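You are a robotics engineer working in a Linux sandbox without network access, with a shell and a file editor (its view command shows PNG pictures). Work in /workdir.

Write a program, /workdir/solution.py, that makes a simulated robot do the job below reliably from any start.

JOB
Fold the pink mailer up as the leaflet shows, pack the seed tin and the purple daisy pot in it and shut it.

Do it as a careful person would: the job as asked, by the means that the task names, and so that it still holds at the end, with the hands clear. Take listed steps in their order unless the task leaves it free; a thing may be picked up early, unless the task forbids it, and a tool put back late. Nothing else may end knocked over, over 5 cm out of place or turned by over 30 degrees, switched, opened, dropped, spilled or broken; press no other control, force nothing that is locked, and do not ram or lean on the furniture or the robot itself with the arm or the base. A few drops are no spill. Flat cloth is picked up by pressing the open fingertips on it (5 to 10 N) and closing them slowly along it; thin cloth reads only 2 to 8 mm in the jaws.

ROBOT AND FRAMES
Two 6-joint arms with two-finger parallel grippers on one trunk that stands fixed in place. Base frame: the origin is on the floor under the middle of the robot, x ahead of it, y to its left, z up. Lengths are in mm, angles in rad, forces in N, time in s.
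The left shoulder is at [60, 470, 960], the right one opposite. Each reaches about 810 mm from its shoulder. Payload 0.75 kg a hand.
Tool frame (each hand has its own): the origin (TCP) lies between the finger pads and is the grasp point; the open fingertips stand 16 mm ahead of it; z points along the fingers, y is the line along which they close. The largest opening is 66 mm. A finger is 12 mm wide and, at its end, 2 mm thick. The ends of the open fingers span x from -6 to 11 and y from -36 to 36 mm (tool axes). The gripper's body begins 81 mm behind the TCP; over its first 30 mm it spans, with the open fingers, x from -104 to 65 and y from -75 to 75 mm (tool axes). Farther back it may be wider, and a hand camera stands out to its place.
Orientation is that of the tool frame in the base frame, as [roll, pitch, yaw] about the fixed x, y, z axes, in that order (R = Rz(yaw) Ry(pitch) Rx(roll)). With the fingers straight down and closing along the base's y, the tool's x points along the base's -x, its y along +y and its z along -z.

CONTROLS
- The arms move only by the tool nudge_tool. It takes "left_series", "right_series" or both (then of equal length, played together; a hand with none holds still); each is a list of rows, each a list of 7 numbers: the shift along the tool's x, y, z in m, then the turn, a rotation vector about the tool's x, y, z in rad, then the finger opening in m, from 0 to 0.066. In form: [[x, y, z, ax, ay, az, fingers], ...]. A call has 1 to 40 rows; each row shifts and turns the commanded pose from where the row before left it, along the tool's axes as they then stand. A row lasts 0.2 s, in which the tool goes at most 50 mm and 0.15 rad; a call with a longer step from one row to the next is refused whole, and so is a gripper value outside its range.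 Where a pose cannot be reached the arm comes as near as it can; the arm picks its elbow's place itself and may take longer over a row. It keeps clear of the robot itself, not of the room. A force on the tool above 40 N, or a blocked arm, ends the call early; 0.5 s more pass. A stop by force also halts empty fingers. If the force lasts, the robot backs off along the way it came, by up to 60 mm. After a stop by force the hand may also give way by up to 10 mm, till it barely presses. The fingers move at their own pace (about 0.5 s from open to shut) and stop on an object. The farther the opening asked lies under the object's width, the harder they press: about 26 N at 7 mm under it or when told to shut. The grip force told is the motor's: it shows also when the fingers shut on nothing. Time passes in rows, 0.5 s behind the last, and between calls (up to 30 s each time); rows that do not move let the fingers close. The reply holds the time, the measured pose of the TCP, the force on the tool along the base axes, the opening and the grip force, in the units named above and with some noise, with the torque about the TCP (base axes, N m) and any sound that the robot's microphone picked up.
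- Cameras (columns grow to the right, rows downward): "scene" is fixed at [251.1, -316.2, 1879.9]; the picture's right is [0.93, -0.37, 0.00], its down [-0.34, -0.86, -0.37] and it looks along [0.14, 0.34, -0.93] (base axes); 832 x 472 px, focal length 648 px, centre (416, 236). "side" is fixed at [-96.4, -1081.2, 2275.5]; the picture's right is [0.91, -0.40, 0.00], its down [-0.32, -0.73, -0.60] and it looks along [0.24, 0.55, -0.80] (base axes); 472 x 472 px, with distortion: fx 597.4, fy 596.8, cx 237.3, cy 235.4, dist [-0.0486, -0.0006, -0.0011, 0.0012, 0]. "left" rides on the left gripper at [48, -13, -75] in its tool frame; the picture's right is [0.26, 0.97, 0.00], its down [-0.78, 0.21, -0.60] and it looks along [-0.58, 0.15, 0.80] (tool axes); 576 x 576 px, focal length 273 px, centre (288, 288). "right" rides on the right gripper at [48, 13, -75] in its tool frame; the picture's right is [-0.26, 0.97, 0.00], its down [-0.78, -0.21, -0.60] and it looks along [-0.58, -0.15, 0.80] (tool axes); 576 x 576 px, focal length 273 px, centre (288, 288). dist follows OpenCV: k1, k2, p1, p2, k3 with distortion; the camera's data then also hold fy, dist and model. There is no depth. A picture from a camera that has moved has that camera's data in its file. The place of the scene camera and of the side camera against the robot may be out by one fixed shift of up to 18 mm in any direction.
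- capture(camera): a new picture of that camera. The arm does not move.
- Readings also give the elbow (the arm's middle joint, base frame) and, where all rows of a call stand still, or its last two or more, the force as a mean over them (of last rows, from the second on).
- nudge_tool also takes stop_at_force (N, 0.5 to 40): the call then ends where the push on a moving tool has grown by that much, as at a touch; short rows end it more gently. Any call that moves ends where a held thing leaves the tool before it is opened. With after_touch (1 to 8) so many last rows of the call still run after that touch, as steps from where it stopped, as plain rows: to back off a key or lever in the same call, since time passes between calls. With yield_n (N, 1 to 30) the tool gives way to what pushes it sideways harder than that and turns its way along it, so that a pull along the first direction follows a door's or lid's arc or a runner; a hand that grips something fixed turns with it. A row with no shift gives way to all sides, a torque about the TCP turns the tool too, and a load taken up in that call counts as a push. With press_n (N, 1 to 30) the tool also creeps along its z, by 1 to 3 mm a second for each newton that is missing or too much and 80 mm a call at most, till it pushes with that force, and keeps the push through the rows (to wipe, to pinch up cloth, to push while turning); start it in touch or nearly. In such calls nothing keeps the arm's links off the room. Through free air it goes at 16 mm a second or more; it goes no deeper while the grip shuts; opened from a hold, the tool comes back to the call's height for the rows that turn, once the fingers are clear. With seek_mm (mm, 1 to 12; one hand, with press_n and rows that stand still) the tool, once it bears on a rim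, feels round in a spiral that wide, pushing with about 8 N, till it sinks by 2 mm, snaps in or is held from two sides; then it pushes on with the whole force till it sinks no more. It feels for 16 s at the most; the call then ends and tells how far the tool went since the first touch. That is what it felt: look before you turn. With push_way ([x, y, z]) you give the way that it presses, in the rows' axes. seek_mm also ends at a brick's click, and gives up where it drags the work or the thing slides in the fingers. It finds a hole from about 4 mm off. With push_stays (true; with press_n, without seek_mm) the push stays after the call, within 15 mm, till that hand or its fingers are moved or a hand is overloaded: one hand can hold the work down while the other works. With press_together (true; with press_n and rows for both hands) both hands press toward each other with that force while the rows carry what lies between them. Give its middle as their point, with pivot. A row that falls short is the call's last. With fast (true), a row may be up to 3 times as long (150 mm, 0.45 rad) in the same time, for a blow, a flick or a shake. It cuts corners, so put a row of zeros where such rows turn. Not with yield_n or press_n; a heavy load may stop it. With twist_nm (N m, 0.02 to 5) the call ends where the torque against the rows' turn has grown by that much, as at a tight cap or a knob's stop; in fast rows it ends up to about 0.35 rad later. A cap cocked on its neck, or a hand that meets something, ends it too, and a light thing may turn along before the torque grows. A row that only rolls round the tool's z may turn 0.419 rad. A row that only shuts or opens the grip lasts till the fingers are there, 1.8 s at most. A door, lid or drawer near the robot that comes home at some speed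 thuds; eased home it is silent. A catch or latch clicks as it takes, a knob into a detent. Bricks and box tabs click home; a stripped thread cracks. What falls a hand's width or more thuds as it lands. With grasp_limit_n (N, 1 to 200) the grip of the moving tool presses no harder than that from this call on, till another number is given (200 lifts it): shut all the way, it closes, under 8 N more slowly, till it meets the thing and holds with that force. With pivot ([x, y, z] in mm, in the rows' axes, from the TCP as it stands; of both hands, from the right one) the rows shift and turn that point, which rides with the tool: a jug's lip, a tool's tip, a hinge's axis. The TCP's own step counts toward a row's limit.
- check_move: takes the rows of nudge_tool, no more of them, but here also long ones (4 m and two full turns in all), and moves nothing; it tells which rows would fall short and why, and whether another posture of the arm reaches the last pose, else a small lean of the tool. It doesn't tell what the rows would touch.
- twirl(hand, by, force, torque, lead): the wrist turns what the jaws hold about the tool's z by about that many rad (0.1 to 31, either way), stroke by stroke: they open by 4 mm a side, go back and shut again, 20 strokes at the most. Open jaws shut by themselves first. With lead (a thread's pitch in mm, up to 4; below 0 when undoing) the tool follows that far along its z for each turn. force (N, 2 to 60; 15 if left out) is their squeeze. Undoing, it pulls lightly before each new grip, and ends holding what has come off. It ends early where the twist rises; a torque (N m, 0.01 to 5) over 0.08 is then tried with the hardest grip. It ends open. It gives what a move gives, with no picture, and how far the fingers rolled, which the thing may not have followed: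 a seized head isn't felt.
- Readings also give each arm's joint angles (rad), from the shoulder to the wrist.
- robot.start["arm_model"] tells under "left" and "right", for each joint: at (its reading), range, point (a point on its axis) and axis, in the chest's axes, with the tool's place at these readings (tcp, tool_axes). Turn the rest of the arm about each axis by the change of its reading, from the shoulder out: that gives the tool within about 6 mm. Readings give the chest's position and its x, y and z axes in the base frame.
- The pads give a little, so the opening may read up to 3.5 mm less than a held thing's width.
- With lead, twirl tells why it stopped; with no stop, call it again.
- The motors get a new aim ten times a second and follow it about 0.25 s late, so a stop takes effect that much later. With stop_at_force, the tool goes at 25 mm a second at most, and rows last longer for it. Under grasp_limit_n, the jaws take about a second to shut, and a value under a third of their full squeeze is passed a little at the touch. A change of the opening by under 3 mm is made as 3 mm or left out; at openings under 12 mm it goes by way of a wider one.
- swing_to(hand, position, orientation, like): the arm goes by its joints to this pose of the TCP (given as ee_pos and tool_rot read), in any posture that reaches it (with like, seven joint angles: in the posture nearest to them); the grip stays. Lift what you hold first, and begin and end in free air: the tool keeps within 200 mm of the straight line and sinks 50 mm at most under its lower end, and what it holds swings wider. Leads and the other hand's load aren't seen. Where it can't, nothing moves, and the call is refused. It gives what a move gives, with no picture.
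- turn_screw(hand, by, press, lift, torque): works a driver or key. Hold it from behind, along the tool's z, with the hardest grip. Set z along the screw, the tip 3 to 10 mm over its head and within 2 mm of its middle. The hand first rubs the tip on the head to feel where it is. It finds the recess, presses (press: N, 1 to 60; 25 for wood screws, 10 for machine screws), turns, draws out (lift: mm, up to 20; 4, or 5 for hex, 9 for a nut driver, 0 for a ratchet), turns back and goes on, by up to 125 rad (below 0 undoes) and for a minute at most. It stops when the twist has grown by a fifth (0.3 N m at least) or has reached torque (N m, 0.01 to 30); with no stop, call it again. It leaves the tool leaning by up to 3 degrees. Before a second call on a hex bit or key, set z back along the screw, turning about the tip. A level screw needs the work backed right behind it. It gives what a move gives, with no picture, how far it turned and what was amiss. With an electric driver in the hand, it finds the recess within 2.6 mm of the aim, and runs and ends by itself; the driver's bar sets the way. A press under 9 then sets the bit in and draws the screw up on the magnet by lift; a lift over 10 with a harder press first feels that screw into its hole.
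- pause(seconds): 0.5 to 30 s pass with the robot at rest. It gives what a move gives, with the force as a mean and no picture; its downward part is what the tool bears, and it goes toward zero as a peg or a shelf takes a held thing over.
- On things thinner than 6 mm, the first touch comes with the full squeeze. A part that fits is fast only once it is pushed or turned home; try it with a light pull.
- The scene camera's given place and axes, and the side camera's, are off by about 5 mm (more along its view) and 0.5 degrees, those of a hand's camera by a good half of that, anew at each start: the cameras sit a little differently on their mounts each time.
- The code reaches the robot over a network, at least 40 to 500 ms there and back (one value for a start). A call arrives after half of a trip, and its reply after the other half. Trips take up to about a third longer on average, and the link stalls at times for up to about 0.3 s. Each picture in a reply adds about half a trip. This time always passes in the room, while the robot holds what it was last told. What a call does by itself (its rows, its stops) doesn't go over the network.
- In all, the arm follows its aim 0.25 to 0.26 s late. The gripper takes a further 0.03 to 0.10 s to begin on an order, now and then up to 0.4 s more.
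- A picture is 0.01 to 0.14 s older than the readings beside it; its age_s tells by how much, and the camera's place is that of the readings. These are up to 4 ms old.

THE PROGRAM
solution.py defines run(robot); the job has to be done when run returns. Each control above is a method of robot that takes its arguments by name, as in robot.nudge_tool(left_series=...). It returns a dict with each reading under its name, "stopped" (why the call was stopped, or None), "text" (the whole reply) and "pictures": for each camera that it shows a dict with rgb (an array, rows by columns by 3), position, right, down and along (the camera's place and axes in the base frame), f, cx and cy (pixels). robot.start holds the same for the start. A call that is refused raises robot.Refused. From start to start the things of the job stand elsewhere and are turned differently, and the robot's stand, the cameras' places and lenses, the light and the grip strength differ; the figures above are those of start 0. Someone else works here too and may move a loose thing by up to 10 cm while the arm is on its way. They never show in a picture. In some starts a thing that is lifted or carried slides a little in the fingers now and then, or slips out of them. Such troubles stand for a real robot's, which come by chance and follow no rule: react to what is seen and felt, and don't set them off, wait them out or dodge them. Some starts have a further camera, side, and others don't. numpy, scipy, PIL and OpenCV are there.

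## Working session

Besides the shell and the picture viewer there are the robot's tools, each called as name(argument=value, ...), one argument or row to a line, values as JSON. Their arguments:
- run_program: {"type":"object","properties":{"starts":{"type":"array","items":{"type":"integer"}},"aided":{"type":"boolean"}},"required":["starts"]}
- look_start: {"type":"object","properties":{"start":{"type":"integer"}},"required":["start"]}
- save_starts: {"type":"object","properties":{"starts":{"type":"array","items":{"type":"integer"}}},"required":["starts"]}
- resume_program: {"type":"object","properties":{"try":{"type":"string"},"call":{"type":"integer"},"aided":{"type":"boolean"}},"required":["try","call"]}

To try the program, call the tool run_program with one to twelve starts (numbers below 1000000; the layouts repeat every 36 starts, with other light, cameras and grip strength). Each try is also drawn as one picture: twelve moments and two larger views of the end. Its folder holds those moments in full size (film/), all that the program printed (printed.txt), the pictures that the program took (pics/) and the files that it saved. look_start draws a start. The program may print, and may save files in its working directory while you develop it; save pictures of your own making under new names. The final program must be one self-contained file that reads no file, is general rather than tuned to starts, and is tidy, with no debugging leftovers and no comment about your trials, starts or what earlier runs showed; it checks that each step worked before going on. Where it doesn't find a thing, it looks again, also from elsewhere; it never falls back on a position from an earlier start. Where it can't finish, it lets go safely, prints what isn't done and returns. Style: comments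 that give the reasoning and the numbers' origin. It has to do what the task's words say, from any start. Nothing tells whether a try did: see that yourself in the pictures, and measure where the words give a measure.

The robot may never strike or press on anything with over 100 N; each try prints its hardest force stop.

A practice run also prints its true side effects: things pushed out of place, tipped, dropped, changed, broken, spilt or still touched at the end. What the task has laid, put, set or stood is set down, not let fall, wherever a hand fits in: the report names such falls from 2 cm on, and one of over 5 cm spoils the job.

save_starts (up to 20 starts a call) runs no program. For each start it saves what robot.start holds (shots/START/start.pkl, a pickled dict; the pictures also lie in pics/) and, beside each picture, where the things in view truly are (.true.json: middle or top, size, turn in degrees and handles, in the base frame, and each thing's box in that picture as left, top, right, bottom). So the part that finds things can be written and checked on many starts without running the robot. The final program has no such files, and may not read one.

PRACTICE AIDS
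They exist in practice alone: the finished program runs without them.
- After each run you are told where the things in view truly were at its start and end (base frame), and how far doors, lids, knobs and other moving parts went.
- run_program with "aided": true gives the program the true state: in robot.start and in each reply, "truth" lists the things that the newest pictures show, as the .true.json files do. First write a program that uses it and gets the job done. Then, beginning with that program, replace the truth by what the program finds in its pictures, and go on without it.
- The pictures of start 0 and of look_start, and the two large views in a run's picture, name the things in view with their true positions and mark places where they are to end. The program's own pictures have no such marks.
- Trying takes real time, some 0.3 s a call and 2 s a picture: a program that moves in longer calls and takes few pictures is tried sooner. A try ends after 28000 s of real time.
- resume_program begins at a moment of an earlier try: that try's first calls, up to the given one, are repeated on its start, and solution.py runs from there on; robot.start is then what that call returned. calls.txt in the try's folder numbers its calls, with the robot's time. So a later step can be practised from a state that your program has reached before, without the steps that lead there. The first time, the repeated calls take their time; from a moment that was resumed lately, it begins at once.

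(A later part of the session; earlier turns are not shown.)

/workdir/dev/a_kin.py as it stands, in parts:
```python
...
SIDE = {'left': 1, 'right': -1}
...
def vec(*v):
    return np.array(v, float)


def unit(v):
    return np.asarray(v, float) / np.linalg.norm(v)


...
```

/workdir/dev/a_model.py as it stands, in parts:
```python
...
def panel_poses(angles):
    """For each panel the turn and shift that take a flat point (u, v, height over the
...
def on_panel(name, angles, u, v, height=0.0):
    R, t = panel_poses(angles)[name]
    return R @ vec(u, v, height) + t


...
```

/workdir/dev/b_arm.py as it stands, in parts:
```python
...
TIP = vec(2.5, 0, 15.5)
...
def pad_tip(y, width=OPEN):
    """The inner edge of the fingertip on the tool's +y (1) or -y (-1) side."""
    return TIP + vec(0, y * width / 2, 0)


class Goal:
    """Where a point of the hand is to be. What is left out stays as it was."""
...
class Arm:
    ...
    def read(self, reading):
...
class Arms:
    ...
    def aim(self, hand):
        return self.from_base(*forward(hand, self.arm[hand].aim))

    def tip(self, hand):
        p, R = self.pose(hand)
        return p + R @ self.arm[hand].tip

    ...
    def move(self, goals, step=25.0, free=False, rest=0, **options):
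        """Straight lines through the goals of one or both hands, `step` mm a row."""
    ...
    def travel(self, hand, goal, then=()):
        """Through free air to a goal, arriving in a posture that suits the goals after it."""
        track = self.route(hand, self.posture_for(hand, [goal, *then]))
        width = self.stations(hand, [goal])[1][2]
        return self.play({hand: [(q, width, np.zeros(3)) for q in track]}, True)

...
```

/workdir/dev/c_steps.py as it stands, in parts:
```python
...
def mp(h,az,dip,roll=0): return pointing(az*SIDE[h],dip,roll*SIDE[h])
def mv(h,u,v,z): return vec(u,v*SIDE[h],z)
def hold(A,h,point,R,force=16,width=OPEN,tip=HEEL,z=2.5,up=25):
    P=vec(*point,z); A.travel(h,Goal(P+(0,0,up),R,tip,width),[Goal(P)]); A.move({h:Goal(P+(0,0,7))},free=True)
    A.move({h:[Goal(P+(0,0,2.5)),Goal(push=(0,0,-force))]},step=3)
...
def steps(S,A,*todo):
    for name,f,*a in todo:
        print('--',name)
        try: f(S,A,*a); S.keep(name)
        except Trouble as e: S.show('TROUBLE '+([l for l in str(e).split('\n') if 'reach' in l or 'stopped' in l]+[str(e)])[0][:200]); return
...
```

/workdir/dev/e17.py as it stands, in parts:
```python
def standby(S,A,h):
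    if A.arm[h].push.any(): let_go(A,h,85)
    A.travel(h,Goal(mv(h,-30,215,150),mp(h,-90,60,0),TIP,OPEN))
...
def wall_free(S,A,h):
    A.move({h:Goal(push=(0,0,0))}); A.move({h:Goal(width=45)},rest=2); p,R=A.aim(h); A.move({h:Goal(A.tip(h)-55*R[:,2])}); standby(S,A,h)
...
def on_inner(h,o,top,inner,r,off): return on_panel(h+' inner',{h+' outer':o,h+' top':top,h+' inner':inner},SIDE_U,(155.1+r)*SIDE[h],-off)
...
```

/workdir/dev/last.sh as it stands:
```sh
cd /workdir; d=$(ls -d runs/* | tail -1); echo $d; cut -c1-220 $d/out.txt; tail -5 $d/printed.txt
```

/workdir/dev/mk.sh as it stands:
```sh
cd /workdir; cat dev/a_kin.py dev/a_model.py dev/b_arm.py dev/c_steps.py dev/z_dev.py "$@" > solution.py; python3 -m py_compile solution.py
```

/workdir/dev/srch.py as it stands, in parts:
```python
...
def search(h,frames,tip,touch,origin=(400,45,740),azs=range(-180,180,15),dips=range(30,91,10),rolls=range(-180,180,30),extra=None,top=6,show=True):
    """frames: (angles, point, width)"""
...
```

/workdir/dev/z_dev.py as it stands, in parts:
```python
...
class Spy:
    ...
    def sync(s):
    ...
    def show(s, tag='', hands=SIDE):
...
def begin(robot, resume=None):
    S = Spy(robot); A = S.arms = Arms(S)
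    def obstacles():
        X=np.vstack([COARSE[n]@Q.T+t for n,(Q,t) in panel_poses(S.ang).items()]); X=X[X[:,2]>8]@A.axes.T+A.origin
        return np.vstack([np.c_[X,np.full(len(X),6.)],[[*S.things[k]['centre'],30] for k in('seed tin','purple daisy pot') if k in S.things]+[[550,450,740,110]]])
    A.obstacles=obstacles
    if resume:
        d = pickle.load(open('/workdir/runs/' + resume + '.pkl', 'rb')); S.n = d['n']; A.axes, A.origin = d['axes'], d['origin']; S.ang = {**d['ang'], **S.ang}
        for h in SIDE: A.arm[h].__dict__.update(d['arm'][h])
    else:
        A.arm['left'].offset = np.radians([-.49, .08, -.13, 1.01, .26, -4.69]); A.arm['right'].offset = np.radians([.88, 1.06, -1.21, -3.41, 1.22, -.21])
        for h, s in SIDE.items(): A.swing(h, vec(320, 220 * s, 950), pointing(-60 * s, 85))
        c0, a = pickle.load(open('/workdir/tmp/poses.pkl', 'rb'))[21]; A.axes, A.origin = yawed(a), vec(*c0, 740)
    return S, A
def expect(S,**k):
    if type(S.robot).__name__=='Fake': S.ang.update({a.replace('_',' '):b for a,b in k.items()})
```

View /workdir/runs/036_start21/film.png

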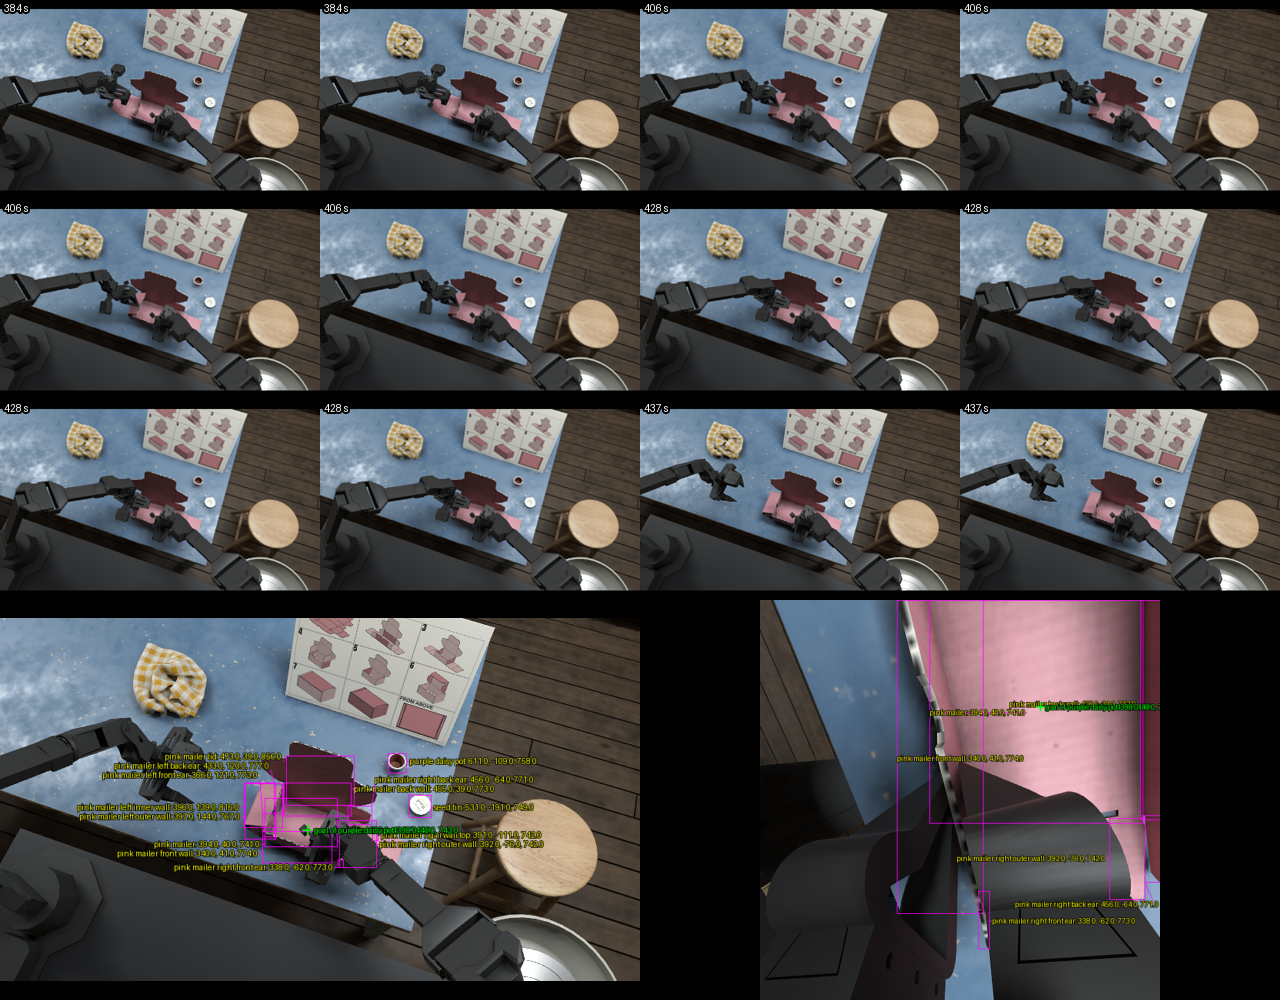

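```bash
cd /workdir; cut -c1-200 runs/030_start21/out.txt; cat dev/srch.py; cat tmp/s1.py
```

```text
-- back2
46 130 |l [-16.9 117.4 104.9] e[ 3.5  7.5 -3.7] F[-1  6 11] w2.0 box[-3  1  1] 1 0 front=1 back=124 lid=-2 LW=-3 RT=2 RFE=1
47 unheld |l [-20.8 114.4 103.8] e[-0.4  4.5 -4.9] F[-1  2  7] w2.0 box[-5 -2  1] 1 0 back=128 lid=-4 RT=1
49 touch |r [ 27.2 -59.1  40. ] e[ 0.5 -4.1 -3.5] F[10  7 -4] box[-2 -1  1] 0 0 lid=-5
50 both |l [-49.2 112.2  78.4] e[2.7 2.3 0.9] F[-1  5  8] w2.0 |r [ 17.7 -61.8  26.4] e[ 6.9 -6.8 -0.5] F[ 4  1 10] box[-9 -5  1] 0 0 back=140 lid=2 LBE=-6 LW=-1 RBE=-6
52 Loff |r [ 16.9 -61.9  25.1] e[ 6.  -6.9 -1.8] F[ 5  2 10] box[-9 -5  1] 0 0 back=142 lid=1 LBE=-11 LW=8 RBE=-12
56 162 |r [ 16.9 -61.5  22.7] e[ 9.2 -6.5  2. ] F[ 6  2 16] box[-9 -5  1] 0 0 back=145 LBE=-18 RBE=-18
57 170 |r [ 17.6 -61.   20.5] e[12.2 -6.   6.5] F[ 5 -1 19] box[-9 -5  1] 0 0 back=146 LBE=-21 RBE=-21
58 100 |r [ 50.  -54.3  53.4] e[0.7 0.7 2. ] F[-9 -6  2] box[-9 -5  2] -1 0 back=92 LBE=-7 RBE=-7
59 off |r [ 79.4 -71.   73.9] e[1.4 4.  7.5] F[-7 -4 -2] box[-9 -5  2] -1 0 back=86
CHECKPOINT back2 60
-- front
   >> 66 left hand out of reach, approached as far as the arm can: row 2 (row 2: the arm would meet the robot's body; short by 12.0 mm and 0.0 rad)
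66 TROUBLE left hand out of reach, approached as far as the arm can: row 2 (row 2: the arm would meet the robot's body; short by 12.0 mm and 0.0 rad) |l [-131.8  -57.9   14.7] e[ 0. -0.  0.] F[ 0 -1  
"""offline search of hand orientations"""
import sys
sys.argv=sys.argv[:1]; __name__='x'; exec(open('/workdir/dev/viz.py').read())
np.set_printoptions(precision=1,suppress=True,linewidth=200)
PP=panel_pts(6)
def hulls(h,w): return {k:(p,ConvexHull(p).equations) for k,p in hand_parts(h,w).items()}
def world(ang,extra=None,skip=()):
    P=panel_poses(ang); X=[PP[n]@Q.T+t for n,(Q,t) in P.items() if n not in skip]; names=sum([[n]*len(PP[n]) for n in P if n not in skip],[])
    X=np.vstack(X); k=X[:,2]>4; X=X[k]; names=list(np.array(names)[k])
    if extra is not None: X=np.vstack([X,extra]); names+=['other']*len(extra)
    return X,np.array(names)
def hand_cloud(h,p,R,w):
    out=[]
    for k,pts in hand_parts(h,w).items():
        out+=[a+(b-a)*t for i,a in enumerate(pts) for b in pts[:i] for t in(0,.25,.5,.75,1)]
    return np.unique(np.round(np.array(out)/5)*5,axis=0)@R.T+p
def clear(H,h,p,R,W,touch,origin):
    X,names=W; Y=(X-p)@R; k=(np.abs(Y[:,1])<115)&(Y[:,2]<50)&(Y[:,0]<95); Y=Y[k]; nm=names[k]; best=(30,'')
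    for part,(pts,eq) in H.items():
        B=pts@R.T+p
        if not part.startswith('tip'): best=min(best,(B[:,2].min()-2.8+(6 if part.startswith('fing') else 0),part+'-table'))
        best=min(best,(np.maximum(B[:,0]+origin[0]-185,B[:,2]+origin[2]-850).min(),part+'-platform'))
        if len(Y):
            d=(Y@eq[:,:3].T+eq[:,3]).max(1)-1.4
            for t,bonus in touch.items():
                if part.startswith(t[0]): d=d+bonus*(nm==t[1])
            i=d.argmin(); best=min(best,(d[i],part+'-'+nm[i]))
    return best
def search(h,frames,tip,touch,origin=(400,45,740),azs=range(-180,180,15),dips=range(30,91,10),rolls=range(-180,180,30),extra=None,top=6,show=True):
    """frames: (angles, point, width)"""
    origin=vec(*origin); G=[(a,d,r) for a in azs for d in dips for r in rolls if d<90 or a==azs[0]]; Rs=[pointing(*g) for g in G]; C=np.full((len(frames),len(G)),-99.); why={}
    for i,(ang,pt,w) in enumerate(frames):
        H=hulls(h,w); W=world(ang,extra); tp=tip(w) if callable(tip) else tip
        for j,R in enumerate(Rs):
            p=vec(*pt)-R@tp
            if any(in_range(q,.12) and q[2]>.6 for q in postures(h,p+origin,R)): C[i,j],why[i,j]=clear(H,h,p,R,W,touch,origin)
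    if show:
        for j in np.argsort(-C.min(0))[:top]: i=C[:,j].argmin(); print('const',G[j],C[:,j].round().astype(int),why.get((i,j)))
        Q=Rotation.from_matrix(np.array(Rs)).as_quat(); D=np.degrees(2*np.arccos(np.clip(abs(Q@Q.T),0,1))); cost=np.maximum(14-C,0)**2; acc=cost[0]; back=[]
        for i in range(1,len(frames)):
            T=acc[:,None]+(D/10)**2*2; back.append(T.argmin(0)); acc=T.min(0)+cost[i]
        j=acc.argmin(); path=[j]
        for b in back[::-1]: j=b[j]; path.insert(0,j)
        print('path',[(G[j],round(C[i,j]),why.get((i,j))) for i,j in enumerate(path)])
    return G,C
exec(open('/workdir/dev/srch.py').read())
base={'back':86,'left wing':10}
def arc(deg,r,off=0):
    a=np.radians(deg); return r*np.cos(a)+off*np.sin(a), r*np.sin(a)-off*np.cos(a)
for vL,uH,vH in((30,22,0),(40,22,10),(45,20,0)):
    R=pointing(0,80,-90); ex=[]
    for a,r,w in((0,64,66),(60,60,66),(100,48,35),(130,48,35),(162,48,35)):
        u,z=arc(a,r,2); ex.append(hand_cloud('left',vec(-54-u,vL,z)-R@vec(2.5,w/2,15.5),R,w))
    print(vL,uH,vH)
    fr=[({**base,'front':a},(uH,vH,4),0) for a in(90,125,162)]
    search('right',fr,vec(2.5,0,16),{},azs=range(30,136,15),dips=range(35,76,10),extra=np.vstack(ex),top=3)
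print('press back')
Q,t=panel_poses({'back':135,'lid':5})['left wing']; R=Q@pointing(-90-15,0,-90); ex=hand_cloud('left',Q@vec(178,110,0)+t-R@vec(2.5,0,0),R,2)
fr=[({'back':a},on_panel('back',{'back':a},54+50,-25,-4),0) for a in(162,135,110,90)]
search('right',fr,vec(2.5,0,16),{('tip','back'):30,('fing','back'):6,('fing','lid'):4},azs=range(45,181,15),dips=range(35,86,10),top=4)
```

```bash
cd /workdir; grep -h -o "^[0-9]* [A-Za-z0-9]* \|back=[0-9]*" runs/03[1-4]_start21/out.txt | paste -sd' ' | sed 's/\(back=[0-9]*\)/\1\n/g' | awk '{print $(NF-2),$(NF-1),$NF}'
sed '/^def run/,$d' dev/e17.py > dev/e18.py; cat >> dev/e18.py <<'E'
def right_back(S,A,h):
    s=SIDE[h]; S.watch=['back','front','left top','left inner']
    def B(th,off=4,F=0,r=54): return Goal(on_panel('back',{'back':th},54+r,55*s,-off),mp(h,-120,32,60),TIP,0,(-F,0,0))
    th=S.ang['back']; A.travel(h,B(th,30),[B(th),B(95)]); A.move({h:B(th,8)},free=True); S.show('near')
    for a in(82,86,90,93): A.move({h:B(a,4,4)},step=4); S.show(f'back{a}')
def free(S,A): A.move({L:Goal(push=(0,0,-6))}); wall_free(S,A,Rr); S.show('free')
def down(S,A):
    for w,F in((8,10),(11,10),(11,16),(8,16),(0,16)):
        A.move({L:Goal(width=w,push=(0,0,-F))},rest=3); S.show(f'w{w} F{F}',[L])
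    A.move({L:Goal(width=24,push=(0,0,0))},rest=3); S.show('open',[L])
def run(robot):
    S,A=begin(robot,'036_start21/shut')
    steps(S,A,('free',free),('back',right_back,Rr),('down',down))
E
sh dev/mk.sh dev/e18.py; python3 dev/fake.py 21; cut -c1-200 tmp/out.txt; python3 dev/viz.py tmp/trace.pkl
```

```text
65 dragged back=81
93 60 back=81
106 90 back=96
113 90 back=84
126 90 back=96
128 shut back=95
129 off back=97
133 90 back=85
134 163 back=84
109 10 back=81
110 25 back=82
111 45 back=83
114 120 back=81
120 120 back=74
121 154 back=77
122 shut back=81
123 off back=78
153 held back=78
161 off back=77
 180 TROUBLE  180 TROUBLE
dry ok 5 12.1
-- free
187 free |l [-14.   79.2  25.9] e[ 0. -0.  0.] F[0 0 0] |r [ -30. -215.  150.] e[0. 0. 0.] F[0 1 0]
CHECKPOINT free 187
-- back
187 TROUBLE the right arm cannot reach [505.6 -25.5 720.7] |l [-14.   79.2  25.9] e[ 0. -0.  0.] F[0 0 0] |r [ -30. -215.  150.] e[0. 0. 0.] F[0 1 0] back? front? LT? LI?
187; free
187; TROUBLE the right arm cannot reach [505.6 -25.5 720.7]
```

```bash
cd /workdir; sed -i "s/S.ang = {\*\*d\['ang'\], \*\*S.ang}/S.ang.update({k: d['ang'][k] for k in S.stale})/" dev/z_dev.py; sh dev/mk.sh dev/e18.py; python3 dev/fake.py 21; cut -c1-200 tmp/out.txt; python3 dev/viz.py tmp/trace.pkl
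```

```text
dry ok 5 12.1
-- free
187 free |l [-14.   79.2  25.9] e[ 0. -0.  0.] F[0 0 0] |r [ -30. -215.  150.] e[0. 0. 0.] F[0 1 0] front=90 back=78 LO=90 LT=52 LI=124 LFE=90 LBE=90 LW=8 RT=1 RFE=-1 RBE=-7
CHECKPOINT free 187
-- back
187 TROUBLE the right arm cannot reach [492.1 -25.4 797.3] |l [-14.   79.2  25.9] e[ 0. -0.  0.] F[0 0 0] |r [ -30. -215.  150.] e[0. 0. 0.] F[0 1 0] back? front? LT? LI?
187; free; l.tip+1-left outer 1; l.tip+1-left inner -3; l.tip+1-left front ear -2; l.fing+1-left outer -0; l.fing+1-left top -6; l.fing+1-left inner -6; l.fing+1-left front ear -3; l.tip-1-left outer -5; l.tip-1-left front ear -2; l.fing-1-left outer -4; l.fing-1-left top -2; l.fing-1-left front ear -1
187; TROUBLE the right arm cannot reach [492.1 -25.4 797.3]; l.tip+1-left outer 1; l.tip+1-left inner -3; l.tip+1-left front ear -2; l.fing+1-left outer -0; l.fing+1-left top -6; l.fing+1-left inner -6; l.fing+1-left front ear -3; l.tip-1-left outer -5; l.tip-1-left front ear -2; l.fing-1-left outer -4; l.fing-1-left top -2; l.fing-1-left front ear -1
```

```bash
cd /workdir; cat > tmp/s3.py <<'E'
exec(open('/workdir/dev/srch.py').read())
fr=[({'back':a,'front':88,'left outer':90,'left top':60,'left inner':120},on_panel('back',{'back':a},54+54,-64,-4),0) for a in(76,92)]
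search('right',fr,vec(2.5,0,16),{('tip','back'):30,('fing','back'):6,('fing','lid'):4,('tip','right back ear'):4},azs=range(90,181,10),dips=range(10,66,10),top=8,origin=(395,40,740))
E
python3 tmp/s3.py
```

```text
const (110, 20, -30) [-5 -3] fing+1-right back ear
const (90, 10, 0) [-7 -6] fing+1-right back ear
const (90, 10, 30) [-6 -8] fing+1-right wing
const (90, 20, 0) [-9 -7] fing-1-right wing
const (100, 10, 60) [-9 -8] rail-table
const (110, 30, -30) [ -8 -10] fing+1-right wing
const (110, 20, -90) [-10  -6] fing-1-right wing
const (90, 30, -180) [-10  -7] cam-right wing
path [((110, 20, -30), -5, 'fing+1-right back ear'), ((120, 30, 0), -1, 'fing+1-right wing')]
```

```bash
cd /workdir; sed '/^def run/,$d' dev/e17.py > dev/e18.py; cat >> dev/e18.py <<'E'
def wing_at(h,th,la,om,w=None,beta=20,at=(165,100),push=None):
    Q,t=panel_poses({'back':th,'lid':la,h+' wing':om})[h+' wing']
    return Goal(Q@vec(at[0],at[1]*SIDE[h],0)+t,Q@mp(h,-90-beta,0,-90),vec(2.5,0,0),w,push)
def right_back(S,A,h):
    S.watch=['back','front','left top','left inner']; th,la,om=S.ang['back'],S.ang['lid'],S.ang[h+' wing']
    g=wing_at(h,th,la,om,45); A.travel(h,Goal(g.point-55*g.axes[:,2],g.axes,g.tip,45),[g,wing_at(h,92,0,0)]); A.move({h:g},free=True); A.move({h:Goal(width=0)},rest=3); S.show('wing')
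    for a in(82,86,90,92): A.move({h:wing_at(h,a,0,0)},step=4); S.show(f'back{a}')
def free(S,A):
    A.move({L:Goal(width=0,push=(0,0,-6))},grasp_limit_n=5,rest=3); S.show('light',[L]); wall_free(S,A,Rr); S.show('free')
def down(S,A):
    for w,F in((0,10),(0,16),(0,24)):
        A.move({L:Goal(width=w,push=(0,0,-F))},rest=3); S.show(f'w{w} F{F}',[L])
    A.move({L:Goal(width=0)},rest=3,grasp_limit_n=200); S.show('hard',[L])
    A.move({L:Goal(width=24,push=(0,0,0))},rest=3); S.show('open',[L])
def run(robot):
    S,A=begin(robot,'036_start21/shut')
    steps(S,A,('free',free),('back',right_back,Rr),('down',down))
E
sh dev/mk.sh dev/e18.py; python3 dev/fake.py 21; cut -c1-200 tmp/out.txt; python3 dev/viz.py tmp/trace.pkl | sed 's/l\.[a-z]*[+-]1-left[a-z ]*-*[0-9]*;*//g'
```

```text
dry ok 17 31.5
-- free
183 light |l [-14.   79.2  25.9] e[ 0. -0.  0.] F[0 0 0] front=90 back=78 LO=90 LT=52 LI=124 LFE=90 LBE=90 LW=8 RT=1 RFE=-1 RBE=-7
187 free |l [-14.   79.2  25.9] e[ 0. -0.  0.] F[0 0 0] |r [ -30. -215.  150.] e[0. 0. 0.] F[0 1 0]
CHECKPOINT free 187
-- back
190 wing |l [-14.   79.2  25.9] e[ 0. -0.  0.] F[0 0 0] |r [  76.8 -100.   110. ] e[-0. -0. -0.] F[0 1 0] back? front? LT? LI?
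191 back82 |l [-14.   79.2  25.9] e[ 0. -0.  0.] F[0 0 0] |r [  69.4 -100.   111.3] e[ 0. -0. -0.] F[0 1 0] back? front? LT? LI?
192 back86 |l [-14.   79.2  25.9] e[ 0. -0.  0.] F[0 0 0] |r [  61.7 -100.   112.1] e[ 0. -0. -0.] F[0 1 0] back? front? LT? LI?
193 back90 |l [-14.   79.2  25.9] e[ 0. -0.  0.] F[0 0 0] |r [  54.  -100.   112.4] e[-0. -0.  0.] F[0 1 0] back? front? LT? LI?
194 back92 |l [-14.   79.2  25.9] e[ 0. -0.  0.] F[0 0 0] |r [  50.1 -100.   112.3] e[0. 0. 0.] F[0 1 0] back? front? LT? LI?
CHECKPOINT back 194
-- down
195 w0 F10 |l [-14.   79.2  25.9] e[ 0. -0.  0.] F[0 0 0] back? front? LT? LI?
196 w0 F16 |l [-14.   79.2  25.9] e[ 0. -0.  0.] F[0 0 0] back? front? LT? LI?
197 w0 F24 |l [-14.   79.2  25.9] e[ 0. -0.  0.] F[0 0 0] back? front? LT? LI?
198 hard |l [-14.   79.2  25.9] e[ 0. -0.  0.] F[0 0 0] back? front? LT? LI?
199 open |l [-14.   79.2  25.9] e[ 0. -0.  0.] F[0 0 0] w24.0 back? front? LT? LI?
CHECKPOINT down 199
183; light;            
187; free;            
190; wing;             r.tip+1-right wing -1; r.fing+1-right wing -1; r.tip-1-right wing -1; r.fing-1-right wing -1
191; back82;             r.tip-1-right wing -2; r.fing-1-right wing -11
192; back86;             r.tip-1-right wing 2; r.fing-1-right wing -7
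193; back90;             r.fing-1-right wing 1
194; back92;            
195; w0 F10;            
196; w0 F16;            
197; w0 F24;            
198; hard;            
199; open
```

resume_program(
  try="036_start21",
  call=182,
  aided=true,
)

```text
start 21: the program ran to its end; ended at 465 s after 17 calls; force stops 0; side effects: gift box right dust is still touched; gift box left inner is still touched; picture: runs/037_start21/film.png
truly, at the start (base frame, mm): pink mailer middle [344.0, 71.0, 741.0], turned -89.0 degrees; seed tin middle [460.0, -129.0, 749.0], turned 55.0 degrees; pink mailer inside top [348.0, 71.0, 743.0], turned -89.0 degrees; purple daisy pot middle [611.0, -109.0, 758.0], turned -142.0 degrees; pink mailer left back ear middle [427.0, 176.0, 741.0], turned to 0.0 degrees (shut 90.0, open 0.0); pink mailer left outer wall middle [342.0, 187.0, 741.0], turned to -0.0 degrees (shut 90.0, open 0.0); pink mailer left wall top middle [341.0, 223.0, 741.0], turned to 0.0 degrees (shut 90.0, open 0.0); pink mailer back wall middle [430.0, 73.0, 741.0], turned to -0.0 degrees (shut 90.0, open 0.0); pink mailer left inner wall middle [341.0, 258.0, 741.0], turned to 0.0 degrees (shut 90.0, open 0.0); pink mailer left front ear middle [257.0, 174.0, 741.0], turned to -0.0 degrees (shut 90.0, open 0.0); pink mailer left lid wing middle [514.0, 170.0, 741.0], turned to 0.0 degrees (shut 90.0, open 0.0); pink mailer front wall middle [258.0, 70.0, 741.0], turned to -0.0 degrees (shut 90.0, open 0.0); pink mailer lid middle [515.0, 74.0, 741.0], turned to -0.0 degrees (shut 90.0, open 0.0); pink mailer right back ear middle [430.0, -31.0, 741.0], turned to 0.0 degrees (shut 90.0, open 0.0); pink mailer right outer wall middle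 [345.0, -45.0, 741.0], turned to -0.0 degrees (shut 90.0, open 0.0); pink mailer right lid wing middle [517.0, -22.0, 741.0], turned to 0.0 degrees (shut 90.0, open 0.0)
truly, at the end (base frame, mm): pink mailer middle [392.0, 44.0, 743.0], turned -94.0 degrees; seed tin middle [531.0, -191.0, 749.0], turned 55.0 degrees; pink mailer inside top [396.0, 44.0, 745.0], turned -94.0 degrees; purple daisy pot middle [611.0, -109.0, 758.0], turned -142.0 degrees; pink mailer right lid wing middle [442.0, -55.0, 863.0], turned to -2.6 degrees (shut 90.0, open 0.0); pink mailer left front ear middle [361.0, 126.0, 776.0], turned to 89.5 degrees (shut 90.0, open 0.0); pink mailer left outer wall middle [397.0, 127.0, 776.0], turned to 89.8 degrees (shut 90.0, open 0.0); pink mailer left inner wall middle [396.0, 115.0, 781.0], turned to 115.6 degrees (shut 90.0, open 0.0); pink mailer left wall top middle [395.0, 125.0, 810.0], turned to 52.6 degrees (shut 90.0, open 0.0); pink mailer left back ear middle [429.0, 122.0, 777.0], turned to 89.5 degrees (shut 90.0, open 0.0); pink mailer right back ear middle [443.0, -63.0, 776.0], turned to -7.3 degrees (shut 90.0, open 0.0); pink mailer front wall middle [332.0, 48.0, 774.0], turned to 80.9 degrees (shut 90.0, open 0.0); pink mailer lid middle [448.0, 41.0, 862.0], turned to 4.5 degrees (shut 90.0, open 0.0); pink mailer back wall middle [447.0, 40.0, 777.0], turned to 85.3 degrees (shut 90.0, open 0.0); pink mailer left lid wing middle [451.0, 136.0, 862.0], turned to 7.4 degrees (shut 90.0, open 0.0); pink mailer tuck flap middle [446.0, 41.0, 943.0], turned to 0.0 degrees (shut 90.0, open 0.0)
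truly, parts that move: pink mailer left back ear turns from 90 (shut) to 0 (open) degrees: 0 at the start, 0 to 101 on the way, 89.5 at the end; pink mailer left outer wall turns from 90 (shut) to 0 (open) degrees: -0 at the start, -0 to 90.7 on the way, 89.8 at the end; pink mailer left wall top turns from 90 (shut) to 0 (open) degrees: 0 at the start, 0 to 61 on the way, 52.6 at the end; pink mailer back wall turns from 90 (shut) to 0 (open) degrees: -0 at the start, -0 to 85.3 on the way, 85.3 at the end; pink mailer left inner wall turns from 90 (shut) to 0 (open) degrees: 0 at the start, 0 to 124.8 on the way, 115.6 at the end; pink mailer left front ear turns from 90 (shut) to 0 (open) degrees: -0 at the start, -0 to 101.1 on the way, 89.5 at the end; pink mailer left lid wing turns from 90 (shut) to 0 (open) degrees: 0 at the start, 0 to 7.9 on the way, 7.4 at the end; pink mailer front wall turns from 90 (shut) to 0 (open) degrees: -0 at the start, -0 to 89.9 on the way, 80.9 at the end
```

```bash
cd /workdir; sh dev/last.sh
```

```text
runs/037_start21
-- free
183 light |l [-7.5 76.3 30.4] e[ 6.5 -3.   4.5] F[ 0  0 10] w12.4 box[ 0 -2  1] -0 0 front=90 back=79 LO=90 LT=51 LI=122 LFE=90 LBE=90 LW=8 RT=1 RFE=-1 RBE=-7
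187 free |l [-8.7 77.2 26.3] e[ 5.3 -2.   0.4] F[ 1 -1  5] w11.3 |r [ -31.7 -214.2  149.6] e[-1.7  0.8 -0.4] F[ 6  5 -3] box[ 0 -2  2] -0 0 front=85 back=80 LT=55 LI=121
CHECKPOINT free 187
-- back
190 wing |l [-9.1 77.5 25.3] e[ 4.9 -1.8 -0.6] F[0 1 4] w11.3 |r [ 75.  -98.4 108.8] e[ 1.2  1.6 -1.9] F[4 1 1] w2.0 box[ 0 -2  1] 1 0 lid=-1 LT=56 LI=120
191 back82 |l [-9.8 77.4 24.9] e[ 4.2 -1.9 -1. ] F[-1  2  5] w10.4 |r [ 69.2 -99.4 111.4] e[-0.2  0.6  0.1] F[ 8  3 -5] w1.8 box[-1 -3  2] -0 1 lid=2 LT=57 LI=121
192 back86 |l [-10.3  77.   24.8] e[ 3.7 -2.3 -1.1] F[-1  0  4] w10.3 |r [  62.5 -100.9  112.2] e[ 0.8 -0.9  0.1] F[ 8  4 -6] w1.8 box[-3 -3  3] -1 1 lid=5 LT=58 LI=120 RW=-1
193 back90 |l [-10.4  76.6  24.6] e[ 3.6 -2.6 -1.3] F[-1  1  5] w10.3 |r [  57.9 -101.9  112.5] e[ 3.9 -1.9  0.1] F[ 9  3 -6] w1.8 box[-4 -4  3] -2 1 lid=8
194 back92 |l [-10.7  76.4  24.5] e[ 3.3 -2.8 -1.4] F[-2  1  5] w10.3 |r [  54.4 -102.6  113.3] e[ 4.3 -2.6  0.9] F[ 9  3 -6] w1.8 box[-5 -4  3] -2 1 lid=10 LT=59 LW=6
CHECKPOINT back 194
-- down
195 w0 F10 |l [-11.8  77.1  22.1] e[ 2.2 -2.1 -3.8] F[-1  0  4] w10.1 box[-6 -4  3] -3 1 LT=60 LI=119 RW=-2
196 w0 F16 |l [-14.9  80.   17.4] e[-0.9  0.7 -8.5] F[-2  1  5] w9.4 box[-7 -1  3] -2 1
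197 w0 F24 |l [-16.8  81.2  12.5] e[ -2.8   1.9 -13.4] F[ 0 -2  6] w9.4 box[-8  0  3] -3 1 lid=9 LT=61 LW=7
198 hard |l [-17.   81.2  12.3] e[ -3.    1.9 -13.6] F[ 4 -5 10] w8.5 box[-9  0  3] -3 1 back=81
199 open |l [-17.1  78.8  13.7] e[ -3.1  -0.5 -12.2] F[ 0  0 -4] w23.8 box[-2  1  3] -3 2 front=81 back=85 lid=5 LT=53 LI=116 RW=-3
CHECKPOINT down 199
```

```bash
cd /workdir; sed '/^def run/,$d' dev/e18.py > dev/e19.py; cat >> dev/e19.py <<'E'
def holder(S,A):
    standby(S,A,L); hold(A,Rr,(-10,-45),mp(Rr,-90,50,0),22); S.sync()
def run(robot):
    S,A=begin(robot,'031_start21/shift')
    steps(S,A,('hold',holder),('nudge',nudge_side,L),('raise',raise_side,L),('roll',roll,L))
E
sh dev/mk.sh dev/e19.py; python3 dev/fake.py 21; cut -c1-100 tmp/out.txt | grep -i "trouble\|check"
```

```text
dry ok 29 64.1
CHECKPOINT hold 70
CHECKPOINT nudge 76
CHECKPOINT raise 81
CHECKPOINT up 84
CHECKPOINT shut 92
CHECKPOINT roll 95
```

resume_program(
  try="031_start21",
  call=66,
  aided=true,
)

```text
start 21: the program ran to its end; ended at 216 s after 22 calls; force stops 1, the hardest at 51 N; side effects: gift box is still touched; gift box left inner is still touched; picture: runs/038_start21/film.png
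truly, at the start (base frame, mm): pink mailer middle [344.0, 71.0, 741.0], turned -89.0 degrees; seed tin middle [460.0, -129.0, 749.0], turned 55.0 degrees; pink mailer inside top [348.0, 71.0, 743.0], turned -89.0 degrees; purple daisy pot middle [611.0, -109.0, 758.0], turned -142.0 degrees; pink mailer left back ear middle [427.0, 176.0, 741.0], turned to 0.0 degrees (shut 90.0, open 0.0); pink mailer left outer wall middle [342.0, 187.0, 741.0], turned to -0.0 degrees (shut 90.0, open 0.0); pink mailer left wall top middle [341.0, 223.0, 741.0], turned to 0.0 degrees (shut 90.0, open 0.0); pink mailer back wall middle [430.0, 73.0, 741.0], turned to -0.0 degrees (shut 90.0, open 0.0); pink mailer left inner wall middle [341.0, 258.0, 741.0], turned to 0.0 degrees (shut 90.0, open 0.0); pink mailer left front ear middle [257.0, 174.0, 741.0], turned to -0.0 degrees (shut 90.0, open 0.0); pink mailer left lid wing middle [514.0, 170.0, 741.0], turned to 0.0 degrees (shut 90.0, open 0.0); pink mailer front wall middle [258.0, 70.0, 741.0], turned to -0.0 degrees (shut 90.0, open 0.0); pink mailer lid middle [515.0, 74.0, 741.0], turned to -0.0 degrees (shut 90.0, open 0.0); pink mailer right back ear middle [430.0, -31.0, 741.0], turned to 0.0 degrees (shut 90.0, open 0.0); pink mailer right outer wall middle [345.0, -45.0, 741.0], turned to -0.0 degrees (shut 90.0, open 0.0); pink mailer right lid wing middle [517.0, -22.0, 741.0], turned to 0.0 degrees (shut 90.0, open 0.0)
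truly, at the end (base frame, mm): pink mailer middle [394.0, 41.0, 741.0], turned -90.0 degrees; seed tin middle [531.0, -191.0, 749.0], turned 55.0 degrees; pink mailer inside top [398.0, 41.0, 743.0], turned -90.0 degrees; purple daisy pot middle [611.0, -109.0, 758.0], turned -142.0 degrees; pink mailer left inner wall middle [393.0, 228.0, 741.0], turned to 4.8 degrees (shut 90.0, open 0.0); pink mailer right outer wall middle [394.0, -75.0, 742.0], turned to 0.0 degrees (shut 90.0, open 0.0); pink mailer left wall top middle [393.0, 193.0, 742.0], turned to -5.3 degrees (shut 90.0, open 0.0); pink mailer right back ear middle [456.0, -63.0, 772.0], turned to -7.4 degrees (shut 90.0, open 0.0); pink mailer back wall middle [453.0, 41.0, 774.0], turned to 80.2 degrees (shut 90.0, open 0.0); pink mailer right front ear middle [309.0, -63.0, 742.0], turned to 1.2 degrees (shut 90.0, open 0.0); pink mailer front wall middle [308.0, 40.0, 742.0], turned to 0.3 degrees (shut 90.0, open 0.0); pink mailer right wall top middle [394.0, -111.0, 742.0], turned to 0.9 degrees (shut 90.0, open 0.0); pink mailer left outer wall middle [393.0, 157.0, 742.0], turned to 0.5 degrees (shut 90.0, open 0.0); pink mailer right lid wing middle [468.0, -55.0, 857.0], turned to -0.0 degrees (shut 90.0, open 0.0); pink mailer left back ear middle [456.0, 144.0, 772.0], turned to -7.3 degrees (shut 90.0, open 0.0); pink mailer left front ear middle [308.0, 144.0, 742.0], turned to 0.0 degrees (shut 90.0, open 0.0)
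truly, parts that move: pink mailer left back ear turns from 90 (shut) to 0 (open) degrees: 0 at the start, -7.4 to 0 on the way, -7.3 at the end; pink mailer left outer wall turns from 90 (shut) to 0 (open) degrees: -0 at the start, -0 to 0.5 on the way, 0.5 at the end; pink mailer left wall top turns from 90 (shut) to 0 (open) degrees: 0 at the start, -5.3 to 7.9 on the way, -5.3 at the end; pink mailer back wall turns from 90 (shut) to 0 (open) degrees: -0 at the start, -0 to 85.5 on the way, 80.2 at the end; pink mailer left inner wall turns from 90 (shut) to 0 (open) degrees: 0 at the start, 0 to 56.2 on the way, 4.8 at the end; pink mailer left front ear turns from 90 (shut) to 0 (open) degrees: -0 at the start, -0 to -0 on the way, 0 at the end; pink mailer left lid wing turns from 90 (shut) to 0 (open) degrees: 0 at the start, 0 to 7.8 on the way, 7.8 at the end; pink mailer front wall turns from 90 (shut) to 0 (open) degrees: -0 at the start, -0 to 0.3 on the way, 0.3 at the end
```

```bash
cd /workdir; sh dev/last.sh
```

```text
runs/038_start21
-- hold
CHECKPOINT hold 70
-- nudge
76 table |l [-13.7 226.3  -0.4] e[ 0.3  1.4 -0.4] F[-7  6 20] box[0 0 1] -0 0 back=80 LBE=-7 LW=8 RT=1 RFE=1 RBE=-7
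77 edge |l [-13.5 221.5  -0.2] e[0.5 2.6 0.2] F[-7 18 16] box[0 0 1] -0 0
78 66 |l [-13.4 184.1  60.1] e[ 0.6  4.2 -1.9] F[-5 10  8] box[0 0 1] -0 0 LT=8 LI=56
79 off |l [-15.2 211.8  67.3] e[-1.2  1.8 -2.7] F[ 6 -4 -3] box[0 0 1] -0 0 LT=0 LI=26
CHECKPOINT nudge 79
-- raise
85 up |l [-14.8  54.  110.5] e[-0.8 -3.5  1.9] F[-4  3  2] box[0 0 1] -0 0 LT? LI?
86 off |l [-18.4 177.2  69.8] e[-2.4 -1.9 -1.7] F[1 0 2] box[0 0 1] -0 0 LT=-1
CHECKPOINT raise 86
-- roll
88 TROUBLE a move ended early: stopped in row 2 (left hand): the force on the tool passed its limit at 51 N (the readings are from after the stop); the commanded pose is now the measured one |l [ -6.5 195.2  19.3] e[-0. 
```

```bash
cd /workdir; ls runs/038_start21 runs/038_start21/film; cut -c1-260 runs/038_start21/out.txt | tail -4; sed -n 78,90p runs/038_start21/calls.txt | cut -c1-200
```

```text
runs/038_start21:
calls.txt
film
film.png
hold.pkl
nudge.pkl
out.txt
printed.txt
raise.pkl
solution.py
trace.pkl

runs/038_start21/film:
00_141s.png
01_151s.png
02_151s.png
03_161s.png
04_170s.png
05_179s.png
06_179s.png
07_190s.png
08_201s.png
09_215s.png
10_215s.png
11_216s.png
86 off |l [-18.4 177.2  69.8] e[-2.4 -1.9 -1.7] F[1 0 2] box[0 0 1] -0 0 LT=-1
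CHECKPOINT raise 86
-- roll
88 TROUBLE a move ended early: stopped in row 2 (left hand): the force on the tool passed its limit at 51 N (the readings are from after the stop); the commanded pose is now the measured one |l [ -6.5 195.2  19.3] e[-0.  0.  0.] F[-2  2  8] w19.1 |r [ -8.7 -48
78 190.2 s nudge_tool
79 192.0 s nudge_tool
80 201.3 s nudge_tool
81 202.6 s nudge_tool
82 203.6 s nudge_tool
83 204.8 s nudge_tool
84 206.2 s nudge_tool
85 209.2 s nudge_tool
86 211.4 s nudge_tool
87 214.6 s nudge_tool
88 215.9 s nudge_tool
```

View /workdir/runs/038_start21/film.png

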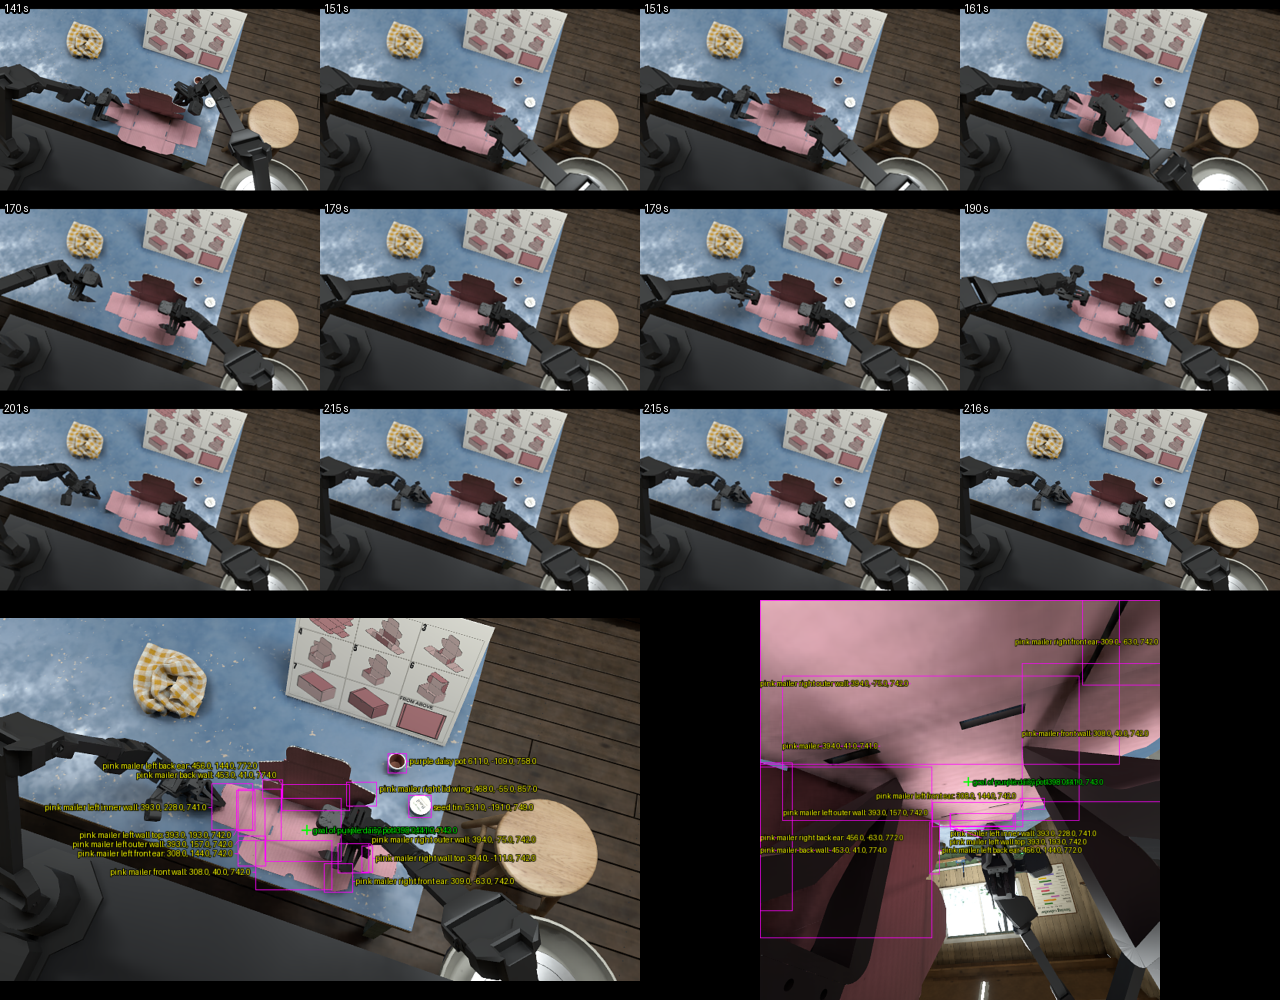

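```bash
cd /workdir; sed '/^def run/,$d' dev/e19.py > dev/e20.py; cat >> dev/e20.py <<'E'
def raise_side(S,A,h):
    S.watch=[h+' outer',h+' top',h+' inner']; t0=S.ang[h+' top']+S.ang[h+' inner']; d=min(17,63.8*np.sin(np.radians(t0))-3); R=mp(h,-90,80,-90); y=SIDE[h]
    def W(t,F=0):
        w=np.interp(t,[50,78],[50,10]); return Goal(on_inner(h,0,0,t,63.8,1.4)+d*R[:,2],R,pad_tip(y,w),w,F*unit(on_inner(h,0,0,t,0,0)-on_inner(h,0,0,t,60,0)))
    def P(o,t): return Goal(on_inner(h,o,0,t-o,63.8-d,0),mp(h,-90,t,-90),TIP,0)
    g=W(t0); A.move({h:[Goal(g.point+mv(h,0,16,30),R,g.tip,g.width),Goal(g.point+mv(h,0,12,0))]},free=True)
    A.move({h:[W(t0,2)]+[W(t,3) for t in np.linspace(t0+4,60,6)]+[W(70,1),W(79)]},step=6); S.show('79',[h])
    A.move({h:Goal(width=0,tip=TIP)},rest=2); S.show('pinch',[h])
    A.move({h:[P(o,np.interp(o,[0,60,88],[80,90,108])) for o in np.linspace(0,88,12)]}); S.show('up',[h])
    A.move({h:[P(70,95),P(50,80)]}); A.move({h:Goal(width=30)},rest=2); p,R=A.aim(h); A.move({h:Goal(A.tip(h)-35*R[:,2])}); S.show('off',[h]); expect(S,**{h+' outer':46})
def run(robot):
    S,A=begin(robot,'038_start21/nudge')
    steps(S,A,('raise',raise_side,L),('roll',roll,L))
E
sh dev/mk.sh dev/e20.py; python3 dev/fake.py 21; cut -c1-150 tmp/out.txt | grep -i "trouble\|check"
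```

```text
dry ok 21 42.7
CHECKPOINT raise 86
CHECKPOINT up 89
CHECKPOINT shut 97
CHECKPOINT roll 100
```

resume_program(
  try="038_start21",
  call=79,
  aided=true,
)

```text
start 21: the program ran to its end; ended at 243 s after 22 calls; force stops 0; side effects: gift box is still touched; picture: runs/039_start21/film.png
truly, at the start (base frame, mm): pink mailer middle [344.0, 71.0, 741.0], turned -89.0 degrees; seed tin middle [460.0, -129.0, 749.0], turned 55.0 degrees; pink mailer inside top [348.0, 71.0, 743.0], turned -89.0 degrees; purple daisy pot middle [611.0, -109.0, 758.0], turned -142.0 degrees; pink mailer left back ear middle [427.0, 176.0, 741.0], turned to 0.0 degrees (shut 90.0, open 0.0); pink mailer left outer wall middle [342.0, 187.0, 741.0], turned to -0.0 degrees (shut 90.0, open 0.0); pink mailer left wall top middle [341.0, 223.0, 741.0], turned to 0.0 degrees (shut 90.0, open 0.0); pink mailer back wall middle [430.0, 73.0, 741.0], turned to -0.0 degrees (shut 90.0, open 0.0); pink mailer left inner wall middle [341.0, 258.0, 741.0], turned to 0.0 degrees (shut 90.0, open 0.0); pink mailer left front ear middle [257.0, 174.0, 741.0], turned to -0.0 degrees (shut 90.0, open 0.0); pink mailer left lid wing middle [514.0, 170.0, 741.0], turned to 0.0 degrees (shut 90.0, open 0.0); pink mailer front wall middle [258.0, 70.0, 741.0], turned to -0.0 degrees (shut 90.0, open 0.0); pink mailer lid middle [515.0, 74.0, 741.0], turned to -0.0 degrees (shut 90.0, open 0.0); pink mailer right back ear middle [430.0, -31.0, 741.0], turned to 0.0 degrees (shut 90.0, open 0.0); pink mailer right outer wall middle [345.0, -45.0, 741.0], turned to -0.0 degrees (shut 90.0, open 0.0); pink mailer right lid wing middle [517.0, -22.0, 741.0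], turned to 0.0 degrees (shut 90.0, open 0.0)
truly, at the end (base frame, mm): pink mailer middle [392.0, 42.0, 741.0], turned -89.0 degrees; seed tin middle [531.0, -191.0, 749.0], turned 55.0 degrees; pink mailer inside top [396.0, 42.0, 743.0], turned -89.0 degrees; purple daisy pot middle [611.0, -109.0, 758.0], turned -142.0 degrees; pink mailer right outer wall middle [393.0, -74.0, 742.0], turned to 0.3 degrees (shut 90.0, open 0.0); pink mailer right front ear middle [308.0, -63.0, 742.0], turned to 1.3 degrees (shut 90.0, open 0.0); pink mailer right back ear middle [464.0, -61.0, 768.0], turned to -6.4 degrees (shut 90.0, open 0.0); pink mailer back wall middle [461.0, 43.0, 771.0], turned to 63.0 degrees (shut 90.0, open 0.0); pink mailer front wall middle [306.0, 41.0, 742.0], turned to 0.3 degrees (shut 90.0, open 0.0); pink mailer right wall top middle [394.0, -110.0, 742.0], turned to 0.9 degrees (shut 90.0, open 0.0); pink mailer right inner wall middle [394.0, -145.0, 743.0], turned to 0.0 degrees (shut 90.0, open 0.0); pink mailer left wall top middle [390.0, 165.0, 797.0], turned to 11.0 degrees (shut 90.0, open 0.0); pink mailer right lid wing middle [500.0, -53.0, 846.0], turned to -0.0 degrees (shut 90.0, open 0.0); pink mailer lid middle [499.0, 43.0, 846.0], turned to 0.2 degrees (shut 90.0, open 0.0); pink mailer left inner wall middle [391.0, 138.0, 814.0], turned to 89.7 degrees (shut 90.0, open 0.0); pink mailer left outer wall middle [391.0, 145.0, 768.0], turned to 53.7 degrees (shut 90.0, open 0.0)
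truly, parts that move: pink mailer left back ear turns from 90 (shut) to 0 (open) degrees: 0 at the start, -12.3 to 0 on the way, -7.8 at the end; pink mailer left outer wall turns from 90 (shut) to 0 (open) degrees: -0 at the start, -0 to 96.7 on the way, 53.7 at the end; pink mailer left wall top turns from 90 (shut) to 0 (open) degrees: 0 at the start, -0.2 to 25.9 on the way, 11 at the end; pink mailer back wall turns from 90 (shut) to 0 (open) degrees: -0 at the start, -0 to 81 on the way, 63 at the end; pink mailer left inner wall turns from 90 (shut) to 0 (open) degrees: 0 at the start, 0 to 154.3 on the way, 89.7 at the end; pink mailer left front ear turns from 90 (shut) to 0 (open) degrees: -0 at the start, -0 to -0 on the way, -0 at the end; pink mailer left lid wing turns from 90 (shut) to 0 (open) degrees: 0 at the start, 0 to 7.8 on the way, 7.8 at the end; pink mailer front wall turns from 90 (shut) to 0 (open) degrees: -0 at the start, -0 to 0.3 on the way, 0.3 at the end
```

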